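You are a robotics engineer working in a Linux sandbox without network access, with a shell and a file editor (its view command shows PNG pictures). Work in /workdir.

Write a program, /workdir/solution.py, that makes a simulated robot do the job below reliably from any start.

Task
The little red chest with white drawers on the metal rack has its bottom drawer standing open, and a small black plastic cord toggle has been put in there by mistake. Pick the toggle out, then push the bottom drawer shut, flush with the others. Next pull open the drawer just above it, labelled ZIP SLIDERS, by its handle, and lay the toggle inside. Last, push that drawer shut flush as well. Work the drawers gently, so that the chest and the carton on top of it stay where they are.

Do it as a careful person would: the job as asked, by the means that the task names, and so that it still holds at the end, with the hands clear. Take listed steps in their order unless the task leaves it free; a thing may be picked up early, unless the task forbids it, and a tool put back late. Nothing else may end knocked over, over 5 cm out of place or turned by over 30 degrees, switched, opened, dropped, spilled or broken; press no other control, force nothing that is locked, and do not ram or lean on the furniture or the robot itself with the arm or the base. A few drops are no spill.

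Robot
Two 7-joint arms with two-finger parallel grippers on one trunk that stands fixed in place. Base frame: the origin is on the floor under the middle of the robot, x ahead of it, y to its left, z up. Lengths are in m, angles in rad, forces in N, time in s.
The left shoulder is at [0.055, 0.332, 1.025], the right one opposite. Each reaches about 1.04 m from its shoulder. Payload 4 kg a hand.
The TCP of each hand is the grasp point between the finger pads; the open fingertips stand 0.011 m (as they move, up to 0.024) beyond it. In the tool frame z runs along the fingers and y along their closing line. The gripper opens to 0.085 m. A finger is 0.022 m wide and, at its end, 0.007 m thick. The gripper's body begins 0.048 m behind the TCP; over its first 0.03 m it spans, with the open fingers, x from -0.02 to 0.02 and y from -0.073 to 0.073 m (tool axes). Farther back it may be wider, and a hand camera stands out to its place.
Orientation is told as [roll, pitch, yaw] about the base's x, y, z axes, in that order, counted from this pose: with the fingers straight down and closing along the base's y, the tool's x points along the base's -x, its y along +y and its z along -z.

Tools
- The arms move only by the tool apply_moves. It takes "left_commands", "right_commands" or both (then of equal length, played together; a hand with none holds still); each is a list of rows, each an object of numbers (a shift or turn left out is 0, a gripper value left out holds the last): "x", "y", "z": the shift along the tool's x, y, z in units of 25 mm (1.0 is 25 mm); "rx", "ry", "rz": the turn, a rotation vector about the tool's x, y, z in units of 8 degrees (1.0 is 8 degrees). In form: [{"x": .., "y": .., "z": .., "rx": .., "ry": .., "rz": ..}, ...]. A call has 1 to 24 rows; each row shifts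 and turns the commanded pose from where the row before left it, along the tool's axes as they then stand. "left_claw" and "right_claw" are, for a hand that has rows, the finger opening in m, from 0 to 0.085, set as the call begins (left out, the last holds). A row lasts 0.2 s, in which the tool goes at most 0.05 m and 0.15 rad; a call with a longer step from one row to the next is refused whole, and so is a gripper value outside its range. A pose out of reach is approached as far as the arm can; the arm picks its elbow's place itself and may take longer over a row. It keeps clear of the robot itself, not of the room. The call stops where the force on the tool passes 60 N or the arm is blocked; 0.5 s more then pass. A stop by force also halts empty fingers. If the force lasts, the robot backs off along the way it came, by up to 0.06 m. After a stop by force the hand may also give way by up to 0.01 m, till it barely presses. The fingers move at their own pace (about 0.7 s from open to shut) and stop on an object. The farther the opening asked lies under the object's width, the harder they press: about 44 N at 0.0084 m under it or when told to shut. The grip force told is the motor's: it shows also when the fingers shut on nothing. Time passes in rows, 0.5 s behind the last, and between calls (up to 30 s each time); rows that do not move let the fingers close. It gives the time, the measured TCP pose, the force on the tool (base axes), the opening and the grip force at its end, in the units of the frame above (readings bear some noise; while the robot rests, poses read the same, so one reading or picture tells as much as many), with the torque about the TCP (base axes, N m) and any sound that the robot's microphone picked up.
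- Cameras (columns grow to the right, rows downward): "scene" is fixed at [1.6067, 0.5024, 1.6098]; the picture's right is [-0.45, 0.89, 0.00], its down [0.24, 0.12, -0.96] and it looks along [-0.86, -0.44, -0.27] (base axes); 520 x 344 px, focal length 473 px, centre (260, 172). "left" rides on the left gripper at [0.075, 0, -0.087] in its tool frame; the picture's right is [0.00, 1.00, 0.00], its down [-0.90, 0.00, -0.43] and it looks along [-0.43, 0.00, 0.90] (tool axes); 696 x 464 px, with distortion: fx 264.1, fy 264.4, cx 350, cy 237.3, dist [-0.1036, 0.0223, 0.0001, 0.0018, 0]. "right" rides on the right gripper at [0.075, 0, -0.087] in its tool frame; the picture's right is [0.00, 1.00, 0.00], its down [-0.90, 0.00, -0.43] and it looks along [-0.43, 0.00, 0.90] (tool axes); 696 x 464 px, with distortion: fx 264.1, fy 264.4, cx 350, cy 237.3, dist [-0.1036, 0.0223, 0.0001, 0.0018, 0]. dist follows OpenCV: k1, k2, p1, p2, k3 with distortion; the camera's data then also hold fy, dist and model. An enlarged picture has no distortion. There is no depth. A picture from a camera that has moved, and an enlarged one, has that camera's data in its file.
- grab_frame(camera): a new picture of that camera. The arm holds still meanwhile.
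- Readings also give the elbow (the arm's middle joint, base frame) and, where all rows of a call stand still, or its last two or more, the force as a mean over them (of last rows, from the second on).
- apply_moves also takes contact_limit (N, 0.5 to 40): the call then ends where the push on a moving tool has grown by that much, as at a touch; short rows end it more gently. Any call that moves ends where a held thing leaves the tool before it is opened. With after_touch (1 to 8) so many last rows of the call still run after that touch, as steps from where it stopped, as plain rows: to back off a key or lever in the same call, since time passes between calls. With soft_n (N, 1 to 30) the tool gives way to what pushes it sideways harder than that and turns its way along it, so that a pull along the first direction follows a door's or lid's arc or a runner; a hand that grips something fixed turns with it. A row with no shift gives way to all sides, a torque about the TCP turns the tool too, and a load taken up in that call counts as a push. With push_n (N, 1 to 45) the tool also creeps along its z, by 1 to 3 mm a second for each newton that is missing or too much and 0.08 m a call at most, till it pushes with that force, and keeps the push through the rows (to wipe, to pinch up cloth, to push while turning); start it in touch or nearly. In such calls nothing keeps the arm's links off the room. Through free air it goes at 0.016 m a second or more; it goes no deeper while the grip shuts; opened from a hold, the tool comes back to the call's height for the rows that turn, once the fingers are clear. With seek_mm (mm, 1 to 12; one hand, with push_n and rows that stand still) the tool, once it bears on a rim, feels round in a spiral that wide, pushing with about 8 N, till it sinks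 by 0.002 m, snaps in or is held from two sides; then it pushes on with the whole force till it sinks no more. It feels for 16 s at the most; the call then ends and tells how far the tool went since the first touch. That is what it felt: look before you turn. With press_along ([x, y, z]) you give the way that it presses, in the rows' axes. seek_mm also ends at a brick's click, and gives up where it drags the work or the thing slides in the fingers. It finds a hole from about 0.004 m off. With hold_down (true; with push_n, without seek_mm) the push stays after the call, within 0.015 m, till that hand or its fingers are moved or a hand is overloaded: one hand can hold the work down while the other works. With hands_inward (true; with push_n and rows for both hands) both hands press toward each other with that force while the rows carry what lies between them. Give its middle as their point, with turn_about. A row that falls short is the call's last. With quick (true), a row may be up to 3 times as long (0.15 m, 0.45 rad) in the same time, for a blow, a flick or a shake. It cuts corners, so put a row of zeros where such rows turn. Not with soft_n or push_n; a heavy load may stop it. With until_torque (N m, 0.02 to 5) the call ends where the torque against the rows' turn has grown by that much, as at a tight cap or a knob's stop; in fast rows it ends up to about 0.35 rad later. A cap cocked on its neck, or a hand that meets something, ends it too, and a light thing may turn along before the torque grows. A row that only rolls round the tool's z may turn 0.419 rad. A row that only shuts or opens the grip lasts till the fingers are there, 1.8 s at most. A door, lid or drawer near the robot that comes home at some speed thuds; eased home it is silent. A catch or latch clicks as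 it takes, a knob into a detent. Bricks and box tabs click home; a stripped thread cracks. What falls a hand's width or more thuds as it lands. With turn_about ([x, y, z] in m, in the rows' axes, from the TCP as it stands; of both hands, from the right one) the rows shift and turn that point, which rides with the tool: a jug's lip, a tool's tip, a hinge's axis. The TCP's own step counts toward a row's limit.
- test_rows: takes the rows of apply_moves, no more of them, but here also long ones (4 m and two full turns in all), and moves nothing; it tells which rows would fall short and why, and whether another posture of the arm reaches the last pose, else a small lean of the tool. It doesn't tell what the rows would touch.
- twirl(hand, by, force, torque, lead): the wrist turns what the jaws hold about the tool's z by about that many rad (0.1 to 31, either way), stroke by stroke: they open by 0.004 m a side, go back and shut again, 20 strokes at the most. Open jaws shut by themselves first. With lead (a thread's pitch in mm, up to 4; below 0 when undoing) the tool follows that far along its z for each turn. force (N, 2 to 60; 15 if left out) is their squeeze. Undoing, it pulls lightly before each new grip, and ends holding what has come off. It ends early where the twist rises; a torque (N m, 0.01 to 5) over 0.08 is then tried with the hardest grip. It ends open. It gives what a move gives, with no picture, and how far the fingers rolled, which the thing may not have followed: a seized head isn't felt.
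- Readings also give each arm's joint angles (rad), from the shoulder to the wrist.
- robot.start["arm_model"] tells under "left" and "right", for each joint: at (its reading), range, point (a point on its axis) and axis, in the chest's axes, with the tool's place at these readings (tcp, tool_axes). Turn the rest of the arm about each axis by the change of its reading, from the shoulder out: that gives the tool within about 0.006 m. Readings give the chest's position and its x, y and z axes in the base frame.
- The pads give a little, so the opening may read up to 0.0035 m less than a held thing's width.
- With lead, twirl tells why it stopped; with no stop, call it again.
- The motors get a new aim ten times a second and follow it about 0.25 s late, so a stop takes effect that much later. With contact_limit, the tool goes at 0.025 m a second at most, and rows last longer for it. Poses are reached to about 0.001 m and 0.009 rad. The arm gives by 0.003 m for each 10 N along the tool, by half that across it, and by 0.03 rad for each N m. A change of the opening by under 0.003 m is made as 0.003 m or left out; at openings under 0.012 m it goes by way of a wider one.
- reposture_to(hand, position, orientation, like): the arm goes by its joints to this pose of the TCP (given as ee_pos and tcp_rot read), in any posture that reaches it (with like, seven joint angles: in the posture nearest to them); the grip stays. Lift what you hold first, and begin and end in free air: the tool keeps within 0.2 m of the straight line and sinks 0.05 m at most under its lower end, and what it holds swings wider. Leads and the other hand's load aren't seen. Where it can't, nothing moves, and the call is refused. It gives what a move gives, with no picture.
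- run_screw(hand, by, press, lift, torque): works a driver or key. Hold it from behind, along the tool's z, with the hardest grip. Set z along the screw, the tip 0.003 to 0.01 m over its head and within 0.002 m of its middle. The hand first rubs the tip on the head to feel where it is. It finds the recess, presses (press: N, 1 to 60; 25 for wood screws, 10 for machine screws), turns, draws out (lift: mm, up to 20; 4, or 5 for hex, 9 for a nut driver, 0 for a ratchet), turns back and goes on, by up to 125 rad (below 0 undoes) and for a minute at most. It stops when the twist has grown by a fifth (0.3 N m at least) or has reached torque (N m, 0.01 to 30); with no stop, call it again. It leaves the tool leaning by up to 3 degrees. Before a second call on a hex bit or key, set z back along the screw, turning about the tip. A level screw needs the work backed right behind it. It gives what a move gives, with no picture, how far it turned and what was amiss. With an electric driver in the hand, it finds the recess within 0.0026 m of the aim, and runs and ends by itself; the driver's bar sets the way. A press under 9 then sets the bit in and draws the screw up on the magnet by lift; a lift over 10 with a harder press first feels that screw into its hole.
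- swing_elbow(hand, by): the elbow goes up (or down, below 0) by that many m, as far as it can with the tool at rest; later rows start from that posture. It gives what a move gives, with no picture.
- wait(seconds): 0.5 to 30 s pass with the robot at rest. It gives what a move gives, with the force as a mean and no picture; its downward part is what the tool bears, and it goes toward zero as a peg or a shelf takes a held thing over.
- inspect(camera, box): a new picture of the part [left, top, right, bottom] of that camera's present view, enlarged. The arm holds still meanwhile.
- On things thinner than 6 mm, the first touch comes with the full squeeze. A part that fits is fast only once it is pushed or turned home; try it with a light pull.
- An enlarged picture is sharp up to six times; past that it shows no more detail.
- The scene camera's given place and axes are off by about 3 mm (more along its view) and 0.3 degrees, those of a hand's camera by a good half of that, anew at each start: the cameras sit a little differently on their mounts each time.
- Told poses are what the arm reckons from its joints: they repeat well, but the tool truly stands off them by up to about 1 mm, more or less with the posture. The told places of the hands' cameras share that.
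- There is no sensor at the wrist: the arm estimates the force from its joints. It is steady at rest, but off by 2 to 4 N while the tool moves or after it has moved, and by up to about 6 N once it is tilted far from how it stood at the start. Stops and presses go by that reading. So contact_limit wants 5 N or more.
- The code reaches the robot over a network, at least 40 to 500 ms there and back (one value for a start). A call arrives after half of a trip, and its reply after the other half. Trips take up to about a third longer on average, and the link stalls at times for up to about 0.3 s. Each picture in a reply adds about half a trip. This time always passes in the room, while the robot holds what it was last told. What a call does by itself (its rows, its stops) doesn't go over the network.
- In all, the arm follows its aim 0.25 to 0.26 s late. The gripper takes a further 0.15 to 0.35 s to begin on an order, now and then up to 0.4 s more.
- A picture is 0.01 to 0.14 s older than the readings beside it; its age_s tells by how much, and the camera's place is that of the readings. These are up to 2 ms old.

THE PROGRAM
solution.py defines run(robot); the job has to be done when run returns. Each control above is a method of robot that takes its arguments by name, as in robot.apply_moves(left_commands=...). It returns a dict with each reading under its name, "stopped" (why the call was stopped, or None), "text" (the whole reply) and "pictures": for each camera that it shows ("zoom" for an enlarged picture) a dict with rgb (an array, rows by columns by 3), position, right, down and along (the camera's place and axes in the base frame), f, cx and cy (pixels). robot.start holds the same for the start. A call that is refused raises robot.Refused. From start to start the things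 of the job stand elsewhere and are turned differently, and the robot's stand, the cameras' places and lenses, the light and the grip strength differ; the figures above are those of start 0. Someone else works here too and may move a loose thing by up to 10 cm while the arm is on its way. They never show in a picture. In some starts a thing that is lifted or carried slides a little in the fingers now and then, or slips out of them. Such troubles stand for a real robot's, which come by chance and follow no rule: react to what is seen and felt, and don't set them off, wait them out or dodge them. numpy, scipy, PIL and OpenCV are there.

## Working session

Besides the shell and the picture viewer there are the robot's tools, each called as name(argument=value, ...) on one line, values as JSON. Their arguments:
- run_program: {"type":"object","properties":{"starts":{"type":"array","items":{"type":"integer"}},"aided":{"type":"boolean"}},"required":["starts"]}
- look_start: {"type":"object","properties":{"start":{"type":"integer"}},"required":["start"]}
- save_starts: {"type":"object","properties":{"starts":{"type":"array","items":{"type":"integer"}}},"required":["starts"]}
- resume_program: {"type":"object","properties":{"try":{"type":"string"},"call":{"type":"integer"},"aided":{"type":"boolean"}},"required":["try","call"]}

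Start 0 reads:
t: 0.0
left_ee_pos: [0.3731, 0.3355, 1.1295]
left_tcp_rot: [0.002, 0.0, -0.002]
left_ft_force: [0.0, 0.0, 0.0]
left_wrist_torque: [0.0, 0.0, 0.0]
left_grip_width: 0.0851
left_grasp_force: 0.0
left_joint angles: [-1.166, 0.538, -1.859, 1.569, 0.52, 1.719, 2.491]
left_elbow: [0.13, 0.5279, 1.3889]
right_ee_pos: [0.3139, -0.336, 1.2707]
right_tcp_rot: [0.0, 0.0, 0.0]
right_ft_force: [0.0, 0.0, 0.0]
right_wrist_torque: [0.0, 0.0, 0.0]
right_grip_width: 0.0851
right_grasp_force: 0.0
right_joint angles: [1.401, -0.251, 0.988, 1.22, 0.237, 2.051, 2.822]
right_elbow: [0.052, -0.43, 1.4338]
chest position: [-0.0001, 0.0002, 1.0247]
chest axes: [[1.0, 0.0004, 0.0], [-0.0004, 1.0, 0.0], [0.0, 0.0, 1.0]]
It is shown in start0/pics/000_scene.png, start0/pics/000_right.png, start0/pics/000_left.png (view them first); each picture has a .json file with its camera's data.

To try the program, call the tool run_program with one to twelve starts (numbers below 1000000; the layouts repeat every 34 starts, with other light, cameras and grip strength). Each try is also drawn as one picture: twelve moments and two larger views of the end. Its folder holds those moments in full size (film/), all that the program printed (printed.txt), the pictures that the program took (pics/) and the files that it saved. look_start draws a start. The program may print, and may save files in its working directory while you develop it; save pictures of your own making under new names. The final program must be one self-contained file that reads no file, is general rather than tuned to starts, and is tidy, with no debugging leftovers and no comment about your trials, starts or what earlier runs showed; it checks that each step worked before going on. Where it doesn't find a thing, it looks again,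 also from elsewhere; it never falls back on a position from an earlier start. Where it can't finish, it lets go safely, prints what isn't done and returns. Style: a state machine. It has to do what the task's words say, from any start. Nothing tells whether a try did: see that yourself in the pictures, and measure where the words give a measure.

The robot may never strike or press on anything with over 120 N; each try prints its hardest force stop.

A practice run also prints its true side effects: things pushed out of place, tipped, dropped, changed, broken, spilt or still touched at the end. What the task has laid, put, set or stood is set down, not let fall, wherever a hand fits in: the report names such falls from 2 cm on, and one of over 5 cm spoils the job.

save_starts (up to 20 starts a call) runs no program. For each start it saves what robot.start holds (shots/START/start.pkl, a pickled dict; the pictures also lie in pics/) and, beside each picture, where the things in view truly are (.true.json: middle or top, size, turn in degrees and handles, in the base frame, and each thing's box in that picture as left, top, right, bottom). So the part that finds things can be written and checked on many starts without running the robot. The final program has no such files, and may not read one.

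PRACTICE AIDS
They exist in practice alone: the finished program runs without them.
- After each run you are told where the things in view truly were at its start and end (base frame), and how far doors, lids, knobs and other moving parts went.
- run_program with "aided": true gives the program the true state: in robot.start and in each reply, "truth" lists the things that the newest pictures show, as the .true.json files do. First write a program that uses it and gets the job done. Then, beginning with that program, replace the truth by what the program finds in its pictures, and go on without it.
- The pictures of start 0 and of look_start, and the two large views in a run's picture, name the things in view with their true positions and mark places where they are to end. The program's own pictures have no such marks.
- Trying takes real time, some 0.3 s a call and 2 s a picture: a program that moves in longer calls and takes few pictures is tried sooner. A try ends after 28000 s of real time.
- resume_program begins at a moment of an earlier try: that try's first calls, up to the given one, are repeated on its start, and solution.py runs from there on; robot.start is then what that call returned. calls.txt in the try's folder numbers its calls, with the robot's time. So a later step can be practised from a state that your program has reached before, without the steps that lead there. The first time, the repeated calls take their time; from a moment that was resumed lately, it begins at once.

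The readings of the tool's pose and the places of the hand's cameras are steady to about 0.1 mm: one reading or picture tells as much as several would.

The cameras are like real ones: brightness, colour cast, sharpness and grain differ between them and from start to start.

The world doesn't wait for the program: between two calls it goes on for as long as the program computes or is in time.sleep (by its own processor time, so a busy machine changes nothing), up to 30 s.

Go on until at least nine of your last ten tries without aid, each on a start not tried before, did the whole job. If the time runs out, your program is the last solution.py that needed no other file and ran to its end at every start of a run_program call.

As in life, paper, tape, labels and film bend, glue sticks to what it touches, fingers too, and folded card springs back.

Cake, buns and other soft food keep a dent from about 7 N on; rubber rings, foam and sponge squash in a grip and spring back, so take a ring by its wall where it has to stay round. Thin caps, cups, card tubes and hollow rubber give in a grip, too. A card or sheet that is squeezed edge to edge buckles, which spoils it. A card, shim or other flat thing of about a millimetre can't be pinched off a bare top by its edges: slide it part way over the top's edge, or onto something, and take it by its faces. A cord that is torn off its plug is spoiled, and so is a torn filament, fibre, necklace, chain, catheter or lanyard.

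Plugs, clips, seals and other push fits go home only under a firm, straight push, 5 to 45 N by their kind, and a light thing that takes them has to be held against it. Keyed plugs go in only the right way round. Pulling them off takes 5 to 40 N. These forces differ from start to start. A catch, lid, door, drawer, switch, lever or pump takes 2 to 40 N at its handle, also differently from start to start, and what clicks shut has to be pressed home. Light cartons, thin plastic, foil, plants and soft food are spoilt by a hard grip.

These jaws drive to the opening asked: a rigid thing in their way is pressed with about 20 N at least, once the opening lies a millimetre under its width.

```bash
cd /workdir; ls -laR . | head -50; cat start0/pics/*.json; nproc; python3 -V; pip list 2>/dev/null
```

```text
.:
total 16
drwxr-xr-x  4 agent agent 4096 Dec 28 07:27 .
drwxr-xr-x 22 root  root  4096 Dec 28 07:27 ..
drwxr-xr-x  2 agent agent 4096 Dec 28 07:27 pics
drwxr-xr-x  3 agent agent 4096 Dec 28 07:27 start0

./pics:
total 8
drwxr-xr-x 2 agent agent 4096 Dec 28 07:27 .
drwxr-xr-x 4 agent agent 4096 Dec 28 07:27 ..

./start0:
total 12
drwxr-xr-x 3 agent agent 4096 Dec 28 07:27 .
drwxr-xr-x 4 agent agent 4096 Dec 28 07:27 ..
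drwxr-xr-x 2 agent agent 4096 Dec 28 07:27 pics

./start0/pics:
total 1228
drwxr-xr-x 2 agent agent   4096 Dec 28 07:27 .
drwxr-xr-x 3 agent agent   4096 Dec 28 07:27 ..
-rw-r--r-- 1 agent agent    269 Jan  1  1970 000_left.json
-rw-r--r-- 1 agent agent 453622 Jan  1  1970 000_left.png
-rw-r--r-- 1 agent agent    271 Jan  1  1970 000_right.json
-rw-r--r-- 1 agent agent 465198 Jan  1  1970 000_right.png
-rw-r--r-- 1 agent agent    197 Jan  1  1970 000_scene.json
-rw-r--r-- 1 agent agent 312218 Jan  1  1970 000_scene.png
{"position": [0.2989, 0.334, 1.217], "right": [0.0007, 1.0, 0.0021], "down": [0.903, -0.0015, 0.4296], "along": [0.4296, 0.0016, -0.903], "f": 264.1, "cx": 350.0, "cy": 237.3, "fy": 264.4, "dist": [-0.1036, 0.0223, 0.0001, 0.0018, 0], "model": "radial", "age_s": 0.019}{"position": [0.2387, -0.3359, 1.3572], "right": [-0.0, 1.0, 0.001], "down": [0.9028, -0.0004, 0.4302], "along": [0.4302, 0.0009, -0.9028], "f": 264.1, "cx": 350.0, "cy": 237.3, "fy": 264.4, "dist": [-0.1036, 0.0223, 0.0001, 0.0018, 0], "model": "radial", "age_s": 0.024}{"position": [1.6067, 0.5024, 1.6098], "right": [-0.4537, 0.8912, 0.0], "down": [0.2374, 0.1208, -0.9639], "along": [-0.859, -0.4373, -0.2664], "f": 472.6, "cx": 260.0, "cy": 172.0, "age_s": 0.037}2
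Python 3.13.15
```

View /workdir/start0/pics/000_scene.png

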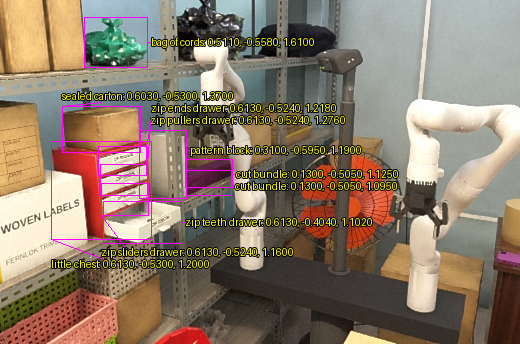

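View /workdir/start0/pics/000_right.png

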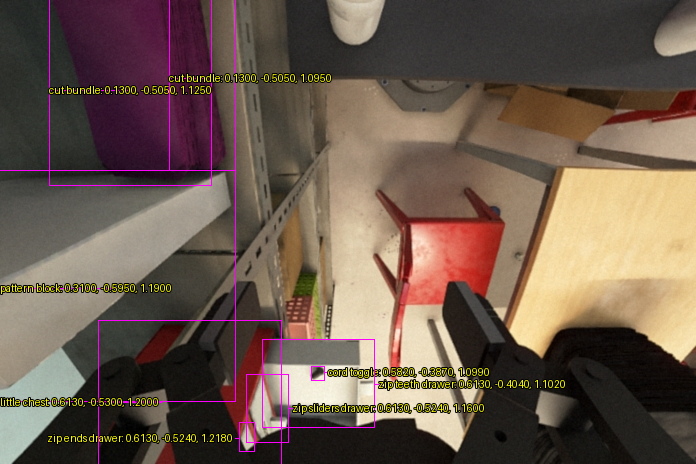

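View /workdir/start0/pics/000_left.png

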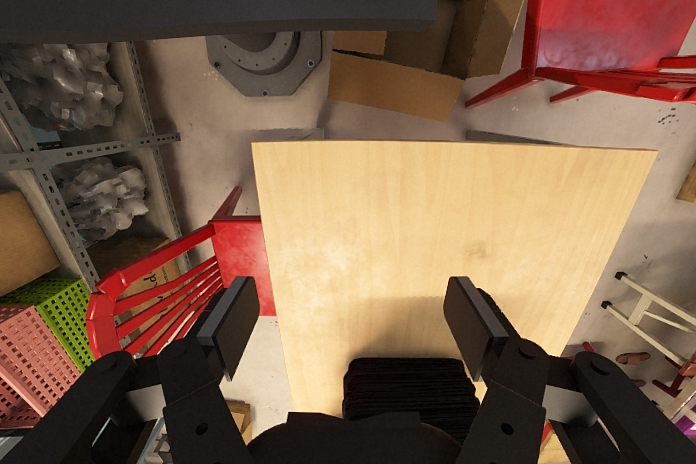

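save_starts(starts=[0,1,2,3,4,5,6,7,8,9,10,11,12,13,14,15,16,17,18,19])

```text
shots/0: start.pkl, pics/000_scene.true.json, pics/000_right.true.json, pics/000_left.true.json
shots/1: start.pkl, pics/000_scene.true.json, pics/000_right.true.json, pics/000_left.true.json
shots/2: start.pkl, pics/000_scene.true.json, pics/000_right.true.json, pics/000_left.true.json
shots/3: start.pkl, pics/000_scene.true.json, pics/000_right.true.json, pics/000_left.true.json
shots/4: start.pkl, pics/000_scene.true.json, pics/000_right.true.json, pics/000_left.true.json
shots/5: start.pkl, pics/000_scene.true.json, pics/000_right.true.json, pics/000_left.true.json
shots/6: start.pkl, pics/000_scene.true.json, pics/000_right.true.json, pics/000_left.true.json
shots/7: start.pkl, pics/000_scene.true.json, pics/000_right.true.json, pics/000_left.true.json
shots/8: start.pkl, pics/000_scene.true.json, pics/000_right.true.json, pics/000_left.true.json
shots/9: start.pkl, pics/000_scene.true.json, pics/000_right.true.json, pics/000_left.true.json
shots/10: start.pkl, pics/000_scene.true.json, pics/000_right.true.json, pics/000_left.true.json
shots/11: start.pkl, pics/000_scene.true.json, pics/000_right.true.json, pics/000_left.true.json
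shots/12: start.pkl, pics/000_scene.true.json, pics/000_right.true.json, pics/000_left.true.json
shots/13: start.pkl, pics/000_scene.true.json, pics/000_right.true.json, pics/000_left.true.json
shots/14: start.pkl, pics/000_scene.true.json, pics/000_right.true.json, pics/000_left.true.json
shots/15: start.pkl, pics/000_scene.true.json, pics/000_right.true.json, pics/000_left.true.json
shots/16: start.pkl, pics/000_scene.true.json, pics/000_right.true.json, pics/000_left.true.json
shots/17: start.pkl, pics/000_scene.true.json, pics/000_right.true.json, pics/000_left.true.json
shots/18: start.pkl, pics/000_scene.true.json, pics/000_right.true.json, pics/000_left.true.json
shots/19: start.pkl, pics/000_scene.true.json, pics/000_right.true.json, pics/000_left.true.json
```

save_starts(starts=[20,21,22,23,24,25,26,27,28,29,30,31,32,33])

```text
shots/20: start.pkl, pics/000_scene.true.json, pics/000_right.true.json, pics/000_left.true.json
shots/21: start.pkl, pics/000_scene.true.json, pics/000_right.true.json, pics/000_left.true.json
shots/22: start.pkl, pics/000_scene.true.json, pics/000_right.true.json, pics/000_left.true.json
shots/23: start.pkl, pics/000_scene.true.json, pics/000_right.true.json, pics/000_left.true.json
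shots/24: start.pkl, pics/000_scene.true.json, pics/000_right.true.json, pics/000_left.true.json
shots/25: start.pkl, pics/000_scene.true.json, pics/000_right.true.json, pics/000_left.true.json
shots/26: start.pkl, pics/000_scene.true.json, pics/000_right.true.json, pics/000_left.true.json
shots/27: start.pkl, pics/000_scene.true.json, pics/000_right.true.json, pics/000_left.true.json
shots/28: start.pkl, pics/000_scene.true.json, pics/000_right.true.json, pics/000_left.true.json
shots/29: start.pkl, pics/000_scene.true.json, pics/000_right.true.json, pics/000_left.true.json
shots/30: start.pkl, pics/000_scene.true.json, pics/000_right.true.json, pics/000_left.true.json
shots/31: start.pkl, pics/000_scene.true.json, pics/000_right.true.json, pics/000_left.true.json
shots/32: start.pkl, pics/000_scene.true.json, pics/000_right.true.json, pics/000_left.true.json
shots/33: start.pkl, pics/000_scene.true.json, pics/000_right.true.json, pics/000_left.true.json
```

```bash
cd /workdir; ls -R shots/0; cat shots/0/pics/000_scene.true.json; echo; cat shots/0/pics/000_right.true.json; python3 -c "
import pickle,numpy as np
s=pickle.load(open('shots/0/start.pkl','rb'))
for k,v in s.items():
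    if k=='pictures':
        for c,p in v.items(): print(c,{a:(b if a!='rgb' else b.shape) for a,b in p.items()})
    else: print(k,':',v)
"
```

```text
shots/0:
pics
start.pkl

shots/0/pics:
000_left.json
000_left.png
000_left.true.json
000_right.json
000_right.png
000_right.true.json
000_scene.json
000_scene.png
000_scene.true.json
{"time_s": 0.0, "things": [{"name": "cord toggle", "centre": [0.582, -0.387, 1.099], "size": [0.012, 0.022, 0.012], "yaw": -134.0, "tilt": 0, "foot_top_z": [1.093, 1.105]}, {"name": "zip teeth drawer", "centre": [0.613, -0.404, 1.102], "handles": [[0.613, -0.311, 1.101]], "moves": "slides", "axis": [0.0, 1.0, 0.0], "now": 0.12, "shut_open": [0.0, 0.128], "box": [103, 201, 181, 243]}, {"name": "zip sliders drawer", "centre": [0.613, -0.524, 1.16], "handles": [[0.613, -0.431, 1.159]], "moves": "slides", "axis": [0.0, 1.0, 0.0], "now": 0.0, "shut_open": [0.0, 0.128], "box": [101, 183, 148, 215]}, {"name": "pattern block", "centre": [0.31, -0.595, 1.19], "size": [0.04, 0.25, 0.22], "yaw": -180.0, "tilt": 0, "foot_top_z": [1.08, 1.3], "box": [139, 130, 186, 198]}, {"name": "cut bundle", "centre": [0.13, -0.505, 1.125], "size": [0.08, 0.3, 0.03], "yaw": -95.0, "tilt": 0, "foot_top_z": [1.11, 1.14], "box": [185, 159, 232, 187]}, {"name": "cut bundle", "centre": [0.13, -0.505, 1.095], "size": [0.08, 0.3, 0.03], "yaw": -90.0, "tilt": 0, "foot_top_z": [1.08, 1.11], "box": [186, 170, 231, 195]}, {"name": "zip pullers drawer", "centre": [0.613, -0.524, 1.276], "handles": [[0.613, -0.431, 1.275]], "moves": "slides", "axis": [0.0, 1.0, 0.0], "now": 0.0, "shut_open": [0.0, 0.128], "box": [98, 146, 146, 175]}, {"name": "zip ends drawer", "centre": [0.613, -0.524, 1.218], "handles": [[0.613, -0.431, 1.217]], "moves": "slides", "axis": [0.0, 1.0, 0.0], "now":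 0.0, "shut_open": [0.0, 0.128], "box": [100, 164, 147, 195]}, {"name": "sealed carton", "centre": [0.603, -0.53, 1.37], "size": [0.16, 0.14, 0.1], "yaw": -180.0, "tilt": 0, "foot_top_z": [1.32, 1.42], "box": [62, 106, 140, 152]}, {"name": "little chest", "centre": [0.613, -0.53, 1.2], "size": [0.208, 0.17, 0.24], "yaw": -180.0, "tilt": 0, "foot_top_z": [1.08, 1.32], "box": [51, 141, 151, 239]}, {"name": "bag of cords", "centre": [0.511, -0.558, 1.61], "size": [0.187, 0.193, 0.139], "yaw": -180.0, "tilt": 0, "foot_top_z": [1.54, 1.679], "box": [84, 17, 147, 67]}]}
{"time_s": 0.0, "things": [{"name": "cord toggle", "centre": [0.582, -0.387, 1.099], "size": [0.012, 0.022, 0.012], "yaw": -134.0, "tilt": 0, "foot_top_z": [1.093, 1.105], "box": [311, 366, 324, 380]}, {"name": "zip teeth drawer", "centre": [0.613, -0.404, 1.102], "handles": [[0.613, -0.311, 1.101]], "moves": "slides", "axis": [0.0, 1.0, 0.0], "now": 0.12, "shut_open": [0.0, 0.128], "box": [262, 339, 374, 427]}, {"name": "zip sliders drawer", "centre": [0.613, -0.524, 1.16], "handles": [[0.613, -0.431, 1.159]], "moves": "slides", "axis": [0.0, 1.0, 0.0], "now": 0.0, "shut_open": [0.0, 0.128], "box": [246, 374, 288, 442]}, {"name": "pattern block", "centre": [0.31, -0.595, 1.19], "size": [0.04, 0.25, 0.22], "yaw": -180.0, "tilt": 0, "foot_top_z": [1.08, 1.3], "box": [-12, 170, 235, 401]}, {"name": "cut bundle", "centre": [0.13, -0.505, 1.125], "size": [0.08, 0.3, 0.03], "yaw": -95.0, "tilt": 0, "foot_top_z": [1.11, 1.14], "box": [49, -7, 211, 185]}, {"name": "cut bundle", "centre": [0.13, -0.505, 1.095], "size": [0.08, 0.3, 0.03], "yaw": -90.0, "tilt": 0, "foot_top_z": [1.08, 1.11], "box": [169, -9, 235, 170]}, {"name": "zip pullers drawer", "centre": [0.613, -0.524, 1.276], "handles": [[0.613, -0.431, 1.275]],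 "moves": "slides", "axis": [0.0, 1.0, 0.0], "now": 0.0, "shut_open": [0.0, 0.128]}, {"name": "zip ends drawer", "centre": [0.613, -0.524, 1.218], "handles": [[0.613, -0.431, 1.217]], "moves": "slides", "axis": [0.0, 1.0, 0.0], "now": 0.0, "shut_open": [0.0, 0.128], "box": [239, 422, 254, 451]}, {"name": "sealed carton", "centre": [0.603, -0.53, 1.37], "size": [0.16, 0.14, 0.1], "yaw": -180.0, "tilt": 0, "foot_top_z": [1.32, 1.42]}, {"name": "little chest", "centre": [0.613, -0.53, 1.2], "size": [0.208, 0.17, 0.24], "yaw": -180.0, "tilt": 0, "foot_top_z": [1.08, 1.32], "box": [98, 320, 281, 486]}, {"name": "bag of cords", "centre": [0.511, -0.558, 1.61], "size": [0.187, 0.193, 0.139], "yaw": -180.0, "tilt": 0, "foot_top_z": [1.54, 1.679]}]}stopped : None
text : t: 0.0
left_ee_pos: [0.3731, 0.3355, 1.1295]
left_tcp_rot: [0.002, 0.0, -0.002]
left_ft_force: [0.0, 0.0, 0.0]
left_wrist_torque: [0.0, 0.0, 0.0]
left_grip_width: 0.0851
left_grasp_force: 0.0
left_joint angles: [-1.166, 0.538, -1.859, 1.569, 0.52, 1.719, 2.491]
left_elbow: [0.13, 0.5279, 1.3889]
right_ee_pos: [0.3139, -0.336, 1.2707]
right_tcp_rot: [0.0, 0.0, 0.0]
right_ft_force: [0.0, 0.0, 0.0]
right_wrist_torque: [0.0, 0.0, 0.0]
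right_grip_width: 0.0851
right_grasp_force: 0.0
right_joint angles: [1.401, -0.251, 0.988, 1.22, 0.237, 2.051, 2.822]
right_elbow: [0.052, -0.43, 1.4338]
chest position: [-0.0001, 0.0002, 1.0247]
chest axes: [[1.0, 0.0004, 0.0], [-0.0004, 1.0, 0.0], [0.0, 0.0, 1.0]]
t : 0.0
left_ee_pos : [0.3731, 0.3355, 1.1295]
left_tcp_rot : [0.002, 0.0, -0.002]
left_ft_force : [0.0, 0.0, 0.0]
left_wrist_torque : [0.0, 0.0, 0.0]
left_grip_width : 0.0851
left_grasp_force : 0.0
left_joint angles : [-1.166, 0.538, -1.859, 1.569, 0.52, 1.719, 2.491]
left_elbow : [0.13, 0.5279, 1.3889]
right_ee_pos : [0.3139, -0.336, 1.2707]
right_tcp_rot : [0.0, 0.0, 0.0]
right_ft_force : [0.0, 0.0, 0.0]
right_wrist_torque : [0.0, 0.0, 0.0]
right_grip_width : 0.0851
right_grasp_force : 0.0
right_joint angles : [1.401, -0.251, 0.988, 1.22, 0.237, 2.051, 2.822]
right_elbow : [0.052, -0.43, 1.4338]
chest position : [-0.0001, 0.0002, 1.0247]
chest axes : [[1.0, 0.0004, 0.0], [-0.0004, 1.0, 0.0], [0.0, 0.0, 1.0]]
scene {'position': array([1.6067, 0.5024, 1.6098]), 'right': array([-0.4537,  0.8912,  0.    ]), 'down': array([ 0.2374,  0.1208, -0.9639]), 'along': array([-0.859 , -0.4373, -0.2664]), 'f': 472.6, 'cx': 260.0, 'cy': 172.0, 'age_s': 0.037, 'rgb': (344, 520, 3)}
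right {'position': array([ 0.2387, -0.3359,  1.3572]), 'right': array([-0.   ,  1.   ,  0.001]), 'down': array([ 9.028e-01, -4.000e-04,  4.302e-01]), 'along': array([ 4.302e-01,  9.000e-04, -9.028e-01]), 'f': 264.1, 'cx': 350.0, 'cy': 237.3, 'fy': 264.4, 'dist': array([-1.036e-01,  2.230e-02,  1.000e-04,  1.800e-03,  0.000e+00]), 'model': 'radial', 'age_s': 0.024, 'rgb': (464, 696, 3)}
left {'position': array([0.2989, 0.334 , 1.217 ]), 'right': array([7.0e-04, 1.0e+00, 2.1e-03]), 'down': array([ 0.903 , -0.0015,  0.4296]), 'along': array([ 0.4296,  0.0016, -0.903 ]), 'f': 264.1, 'cx': 350.0, 'cy': 237.3, 'fy': 264.4, 'dist': array([-1.036e-01,  2.230e-02,  1.000e-04,  1.800e-03,  0.000e+00]), 'model': 'radial', 'age_s': 0.019, 'rgb': (464, 696, 3)}
arm_model : {'left': {'at': [-1.16571, 0.53721, -1.85878, 1.56888, 0.51976, 1.71897, 2.48971], 'range': [[-3.05433, 3.05433], [-2.19911, 2.19911], [-3.05433, 3.05433], [0.03491, 2.53073], [-3.05433, 3.05433], [-2.04204, 2.04204], [-3.05433, 3.05433]], 'point': [[0.06, 0.33, -0.1284], [0.0551, 0.3321, 0.0], [0.0916, 0.4336, 0.1807], [0.1303, 0.5284, 0.3646], [0.2903, 0.399, 0.3984], [0.3734, 0.3351, 0.414], [0.3733, 0.3352, 0.2465]], 'axis': [[0.0, 0.0, -1.0], [-0.9191, 0.3941, 0.0], [0.2017, 0.4703, 0.8592], [0.5857, 0.6452, -0.4906], [0.7854, -0.6012, 0.147], [0.6078, 0.7941, 0.0007], [-0.0001, 0.0009, -1.0]], 'slides': [False, False, False, False, False, False, False], 'tcp': [0.3733, 0.3353, 0.1045], 'tool_axes': [[-1.0, 0.0014, 0.0001], [0.0014, 1.0, 0.0009], [-0.0001, 0.0009, -1.0]]}, 'right': {'at': [1.4022, -0.2515, 0.98768, 1.21999, 0.23667, 2.05006, 2.8222], 'range': [[-3.05433, 3.05433], [-2.19911, 2.19911], [-3.05433, 3.05433], [0.03491, 2.53073], [-3.05433, 3.05433], [-2.04204, 2.04204], [-3.05433, 3.05433]], 'point':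 [[0.06, -0.33, -0.1284], [0.0653, -0.3309, 0.0], [0.0628, -0.3836, 0.2038], [0.0514, -0.4295, 0.4088], [0.2244, -0.3659, 0.5064], [0.3136, -0.3363, 0.5553], [0.3136, -0.3362, 0.3878]], 'axis': [[0.0, 0.0, 1.0], [-0.9858, 0.1677, 0.0], [0.0417, 0.2453, -0.9685], [-0.4072, 0.8894, 0.2077], [-0.8425, -0.2779, -0.4615], [-0.3131, 0.9497, -0.0002], [-0.0005, 0.0001, 1.0]], 'slides': [False, False, False, False, False, False, False], 'tcp': [0.3137, -0.3362, 0.2458], 'tool_axes': [[-1.0, 0.001, -0.0005], [0.001, 1.0, -0.0001], [0.0005, -0.0001, -1.0]]}}
```

```bash
cd /workdir; python3 -c "
import pickle,numpy as np,json
for i in range(34):
    s=pickle.load(open(f'shots/{i}/start.pkl','rb'))
    T={}
    for c in ['scene','right','left']:
        for t in json.load(open(f'shots/{i}/pics/000_{c}.true.json'))['things']: T.setdefault(t['name'],t)
    ch=T.get('little chest',{}); d=T.get('zip teeth drawer',{}); tg=T.get('cord toggle',{})
    print(i,'chest',ch.get('centre'),ch.get('yaw'),ch.get('size'),'open',d.get('now'),d.get('handles'),'tog',tg.get('centre'),tg.get('yaw'),tg.get('size'))
    print('     R',s['right_ee_pos'],s['right_tcp_rot'],'L',s['left_ee_pos'],s['chest position'],s['pictures']['scene']['position'], s['pictures']['scene']['f'],s['pictures']['right']['f'])
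"
python3 -c "
from PIL import Image
for c,(w,h) in {'scene':(520,344),'right':(522,348)}.items():
  for k in range(3):
    M=Image.new('RGB',(w*3,h*4))
    for j in range(12):
        i=k*12+j
        if i<34: M.paste(Image.open(f'shots/{i}/pics/000_{c}.png').resize((w,h)),((j%3)*w,(j//3)*h))
    M.save(f'/tmp/m_{c}{k}.png')
"
```

```text
0 chest [0.613, -0.53, 1.2] -180.0 [0.208, 0.17, 0.24] open 0.12 [[0.613, -0.311, 1.101]] tog [0.582, -0.387, 1.099] -134.0 [0.012, 0.022, 0.012]
     R [0.3139, -0.336, 1.2707] [0.0, 0.0, 0.0] L [0.3731, 0.3355, 1.1295] [-0.0001, 0.0002, 1.0247] [1.6067 0.5024 1.6098] 472.6 264.1
1 chest [0.598, -0.53, 1.2] -180.0 [0.208, 0.17, 0.24] open 0.12 [[0.598, -0.311, 1.101]] tog [0.617, -0.443, 1.099] -45.0 [0.012, 0.022, 0.012]
     R [0.2636, -0.3766, 1.2708] [-0.001, 0.0, -0.002] L [0.3736, 0.3354, 1.1294] [0.0002, -0.0, 1.0248] [1.2959 0.311  1.5377] 465.4 264.1
2 chest [0.6, -0.577, 1.2] -180.0 [0.208, 0.17, 0.24] open 0.12 [[0.6, -0.358, 1.101]] tog [0.635, -0.476, 1.099] -28.0 [0.012, 0.022, 0.012]
     R [0.2505, -0.3859, 1.2699] [0.002, -0.002, -0.002] L [0.3732, 0.3356, 1.1293] [-0.0, -0.0001, 1.0249] [0.8035 0.0617 2.1708] 472.6 264.1
3 chest [0.55, -0.58, 1.2] -180.0 [0.208, 0.17, 0.24] open 0.12 [[0.55, -0.361, 1.101]] tog [0.499, -0.406, 1.099] 10.0 [0.012, 0.022, 0.012]
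     R [0.262, -0.3781, 1.2706] [0.0, 0.0, 0.0] L [0.3732, 0.3356, 1.1292] [-0.0, 0.0001, 1.0249] [ 1.3755 -0.233   1.5964] 472.6 264.1
4 chest [0.461, -0.53, 1.2] -180.0 [0.208, 0.17, 0.24] open 0.12 [[0.461, -0.311, 1.101]] tog [0.433, -0.366, 1.099] -5.0 [0.012, 0.022, 0.012]
     R [0.2664, -0.3749, 1.2703] [0.0, 0.0, 0.0] L [0.3738, 0.3354, 1.1296] [-0.0001, 0.0, 1.025] [ 1.3236 -0.1146  1.4867] 472.6 264.1
5 chest None None None open 0.12 [[0.138, -0.507, 1.101]] tog [0.167, -0.585, 1.099] 9.0 [0.012, 0.022, 0.012]
     R [0.3018, -0.3471, 1.2711] [-0.002, -0.002, 0.002] L [0.3738, 0.3351, 1.1291] [-0.0001, 0.0, 1.0247] [ 0.2605 -0.254   2.3019] 472.6 264.1
6 chest [0.6, -0.591, 1.2] -180.0 [0.208, 0.17, 0.24] open 0.12 [[0.6, -0.372, 1.101]] tog [0.557, -0.419, 1.099] -3.0 [0.012, 0.022, 0.012]
     R [0.2864, -0.3597, 1.2702] [0.0, 0.0, 0.001] L [0.3737, 0.3366, 1.1293] [-0.0002, 0.0, 1.0246] [ 1.4351 -0.2953  1.5417] 472.6 264.1
7 chest [0.5, -0.607, 1.2] -180.0 [0.208, 0.17, 0.24] open 0.12 [[0.5, -0.388, 1.101]] tog [0.568, -0.452, 1.099] -137.0 [0.012, 0.022, 0.012]
     R [0.2792, -0.3654, 1.2706] [0.0, 0.0, 0.0] L [0.3727, 0.3353, 1.1288] [0.0001, -0.0001, 1.0249] [0.2528 0.1384 2.1779] 472.6 264.1
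8 chest None None None open 0.12 [[0.709, -0.311, 1.101]] tog [0.65, -0.433, 1.099] -95.0 [0.012, 0.022, 0.012]
     R [0.2744, -0.3687, 1.271] [-0.002, -0.001, -0.005] L [0.3734, 0.3354, 1.1291] [-0.0, 0.0, 1.0248] [0.7642 0.0903 2.1993] 472.6 264.1
9 chest [0.593, -0.53, 1.2] -180.0 [0.208, 0.17, 0.24] open 0.12 [[0.593, -0.311, 1.101]] tog [0.565, -0.392, 1.099] 78.0 [0.012, 0.022, 0.012]
     R [0.3029, -0.3466, 1.2705] [-0.002, -0.002, -0.002] L [0.3735, 0.3354, 1.1293] [-0.0001, -0.0001, 1.0249] [1.3399 0.2518 1.5139] 465.5 264.1
10 chest [0.6, -0.645, 1.2] -180.0 [0.208, 0.17, 0.24] open 0.12 [[0.6, -0.426, 1.101]] tog [0.562, -0.472, 1.099] -111.0 [0.012, 0.022, 0.012]
     R [0.2854, -0.3601, 1.2704] [0.002, 0.004, 0.0] L [0.3733, 0.3357, 1.1294] [0.0003, 0.0, 1.0247] [ 1.4594 -0.3486  1.5335] 472.6 264.1
11 chest [0.6, -0.612, 1.2] -180.0 [0.208, 0.17, 0.24] open 0.12 [[0.6, -0.393, 1.101]] tog [0.67, -0.452, 1.099] 146.0 [0.012, 0.022, 0.012]
     R [0.3114, -0.3381, 1.2708] [0.0, 0.0, 0.002] L [0.3738, 0.3355, 1.1294] [0.0001, 0.0003, 1.0248] [ 0.3207 -0.211   2.2414] 472.6 264.1
12 chest [0.548, -0.53, 1.2] -180.0 [0.208, 0.17, 0.24] open 0.12 [[0.548, -0.311, 1.101]] tog None None None
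     R [0.2594, -0.3799, 1.2709] [-0.004, -0.002, -0.001] L [0.3734, 0.3356, 1.1294] [0.0, 0.0001, 1.0249] [1.1583 0.4679 1.5147] 472.6 264.1
13 chest [0.5, -0.563, 1.2] -180.0 [0.208, 0.17, 0.24] open 0.12 [[0.5, -0.344, 1.101]] tog [0.452, -0.382, 1.099] -20.0 [0.012, 0.022, 0.012]
     R [0.2789, -0.3646, 1.2708] [-0.005, -0.002, -0.004] L [0.3736, 0.3352, 1.1298] [0.0, -0.0, 1.0247] [ 0.2134 -0.2159  2.2007] 472.6 264.1
14 chest [0.495, -0.531, 1.2] 179.0 [0.208, 0.17, 0.24] open 0.12 [[0.498, -0.312, 1.101]] tog [0.481, -0.401, 1.099] -164.0 [0.012, 0.022, 0.012]
     R [0.2583, -0.2733, 1.2705] [0.0, 0.0, 0.0] L [0.3732, 0.3356, 1.1297] [0.0, -0.0001, 1.0248] [1.0126 0.5431 1.5864] 472.6 264.1
15 chest [0.6, -0.617, 1.2] -180.0 [0.208, 0.17, 0.24] open 0.12 [[0.6, -0.398, 1.101]] tog [0.676, -0.479, 1.099] 62.0 [0.012, 0.022, 0.012]
     R [0.2945, -0.3532, 1.2704] [0.0, 0.0, 0.002] L [0.3731, 0.3362, 1.1291] [0.0001, -0.0001, 1.0247] [0.6998 0.0806 2.208 ] 472.6 264.1
16 chest [0.55, -0.605, 1.2] -180.0 [0.208, 0.17, 0.24] open 0.12 [[0.55, -0.386, 1.101]] tog [0.521, -0.418, 1.099] 91.0 [0.012, 0.022, 0.012]
     R [0.2535, -0.3844, 1.2704] [0.0, -0.002, 0.0] L [0.3736, 0.3359, 1.1293] [-0.0, -0.0001, 1.0248] [ 0.2372 -0.0854  2.2309] 472.6 264.1
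17 chest [0.02, -0.758, 1.2] 135.0 [0.208, 0.17, 0.24] open 0.12 [[0.175, -0.603, 1.101]] tog [0.092, -0.615, 1.099] -67.0 [0.012, 0.022, 0.012]
     R [0.1734, -0.6597, 1.2704] [0.0, 0.0, 0.0] L [0.3746, 0.3351, 1.1302] [0.0002, 0.0003, 1.025] [ 1.061  -0.8989  1.4877] 468.2 264.1
18 chest [0.55, -0.603, 1.2] -180.0 [0.208, 0.17, 0.24] open 0.12 [[0.55, -0.384, 1.101]] tog [0.482, -0.456, 1.099] 34.0 [0.012, 0.022, 0.012]
     R [0.2843, -0.3611, 1.2708] [0.0, 0.0, 0.0] L [0.3734, 0.3356, 1.1294] [-0.0, -0.0001, 1.0248] [1.3696 0.1542 1.5041] 443.9 264.1
19 chest [0.025, -0.704, 1.2] 135.0 [0.208, 0.17, 0.24] open 0.12 [[0.18, -0.549, 1.101]] tog None None None
     R [0.2632, -0.3777, 1.2707] [0.0, -0.002, -0.002] L [0.3734, 0.3353, 1.1293] [-0.0, -0.0002, 1.025] [ 0.1448 -0.3648  2.3098] 472.6 264.1
20 chest [0.55, -0.592, 1.2] -180.0 [0.208, 0.17, 0.24] open 0.12 [[0.55, -0.373, 1.101]] tog [0.586, -0.456, 1.099] 128.0 [0.012, 0.022, 0.012]
     R [0.2826, -0.3631, 1.2705] [0.0, -0.002, -0.002] L [0.3734, 0.3353, 1.1295] [0.0, -0.0001, 1.0249] [1.0224 0.5713 1.6091] 472.6 264.1
21 chest [0.5, -0.593, 1.2] -180.0 [0.208, 0.17, 0.24] open 0.12 [[0.5, -0.374, 1.101]] tog [0.493, -0.501, 1.099] -66.0 [0.012, 0.022, 0.012]
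     R [0.2779, -0.3664, 1.2702] [0.002, -0.004, -0.004] L [0.3735, 0.3351, 1.129] [-0.0001, -0.0001, 1.0249] [0.9988 0.5423 1.6413] 472.6 264.1
22 chest [0.545, -0.531, 1.2] 180.0 [0.208, 0.17, 0.24] open 0.12 [[0.546, -0.312, 1.101]] tog [0.615, -0.365, 1.099] 99.0 [0.012, 0.022, 0.012]
     R [0.2652, -0.3756, 1.2707] [0.0, -0.001, 0.0] L [0.3736, 0.335, 1.129] [-0.0001, -0.0, 1.0248] [0.6943 0.1049 2.1573] 472.6 264.1
23 chest [0.6, -0.602, 1.2] -180.0 [0.208, 0.17, 0.24] open 0.12 [[0.6, -0.383, 1.101]] tog [0.532, -0.477, 1.099] 83.0 [0.012, 0.022, 0.012]
     R [0.2613, -0.3786, 1.2706] [0.0, 0.0, 0.0] L [0.3737, 0.3354, 1.1291] [-0.0001, 0.0, 1.0247] [1.2608 0.3785 1.5695] 457.1 264.1
24 chest [0.61, -0.53, 1.2] -180.0 [0.208, 0.17, 0.24] open 0.12 [[0.61, -0.311, 1.101]] tog [0.643, -0.391, 1.099] -53.0 [0.012, 0.022, 0.012]
     R [0.2553, -0.3822, 1.2707] [0.0, -0.002, 0.002] L [0.3725, 0.3352, 1.1293] [0.0001, 0.0, 1.0247] [1.2635 0.373  1.5451] 469.6 264.1
25 chest [0.588, -0.53, 1.2] -180.0 [0.208, 0.17, 0.24] open 0.12 [[0.588, -0.311, 1.101]] tog [0.521, -0.343, 1.099] -62.0 [0.012, 0.022, 0.012]
     R [0.3011, -0.3481, 1.2702] [0.0, 0.0, 0.0] L [0.3734, 0.3357, 1.1292] [-0.0002, -0.0, 1.0248] [ 0.2778 -0.1238  2.1971] 472.6 264.1
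26 chest [0.55, -0.584, 1.2] -180.0 [0.208, 0.17, 0.24] open 0.12 [[0.55, -0.365, 1.101]] tog [0.499, -0.394, 1.099] 37.0 [0.012, 0.022, 0.012]
     R [0.2694, -0.3726, 1.2709] [-0.003, 0.0, 0.002] L [0.3731, 0.3353, 1.1292] [0.0, -0.0, 1.0247] [ 0.5716 -0.1774  2.2369] 472.6 264.1
27 chest [0.612, -0.53, 1.2] -180.0 [0.208, 0.17, 0.24] open 0.12 [[0.612, -0.311, 1.101]] tog None None None
     R [0.2661, -0.3747, 1.2706] [0.0, 0.0, 0.0] L [0.3735, 0.3356, 1.1292] [0.0002, 0.0002, 1.0247] [1.342  0.2553 1.5146] 460.2 264.1
28 chest None None None open 0.12 [[0.6, -0.434, 1.101]] tog None None None
     R [0.2577, -0.2749, 1.2709] [0.0, 0.0, -0.004] L [0.3728, 0.3357, 1.129] [0.0001, -0.0001, 1.0249] [1.458  0.0691 1.416 ] 423.3 264.1
29 chest [0.53, -0.53, 1.2] 180.0 [0.208, 0.17, 0.24] open 0.12 [[0.53, -0.311, 1.101]] tog [0.612, -0.373, 1.099] -3.0 [0.012, 0.022, 0.012]
     R [0.2885, -0.3576, 1.2706] [0.0, 0.0, 0.0] L [0.3734, 0.3355, 1.1291] [-0.0, -0.0, 1.0247] [ 0.7133 -0.1458  2.1769] 472.6 264.1
30 chest [0.55, -0.608, 1.2] -180.0 [0.208, 0.17, 0.24] open 0.12 [[0.55, -0.389, 1.101]] tog None None None
     R [0.2692, -0.3731, 1.2705] [0.0, -0.002, -0.002] L [0.3732, 0.335, 1.129] [-0.0, -0.0, 1.0248] [1.245  0.3411 1.589 ] 453.1 264.1
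31 chest [0.6, -0.592, 1.2] -180.0 [0.208, 0.17, 0.24] open 0.12 [[0.6, -0.373, 1.101]] tog [0.528, -0.501, 1.099] 16.0 [0.012, 0.022, 0.012]
     R [0.2758, -0.3676, 1.2702] [0.0, 0.0, 0.0] L [0.3745, 0.3354, 1.1294] [-0.0001, -0.0002, 1.0248] [1.3736 0.2068 1.519 ] 444.8 264.1
32 chest [0.593, -0.53, 1.2] -180.0 [0.208, 0.17, 0.24] open 0.12 [[0.593, -0.311, 1.101]] tog [0.555, -0.434, 1.099] -52.0 [0.012, 0.022, 0.012]
     R [0.272, -0.3706, 1.2704] [0.0, 0.0, 0.0] L [0.3733, 0.3353, 1.1291] [0.0001, -0.0001, 1.0247] [1.3916 0.122  1.4641] 462.7 264.1
33 chest [0.5, -0.572, 1.2] -180.0 [0.208, 0.17, 0.24] open 0.12 [[0.5, -0.353, 1.101]] tog [0.465, -0.424, 1.099] -46.0 [0.012, 0.022, 0.012]
     R [0.2624, -0.3773, 1.2706] [0.0, 0.0, 0.0] L [0.3739, 0.3354, 1.1293] [0.0002, -0.0, 1.0247] [1.3027 0.1891 1.5137] 454.1 264.1
```

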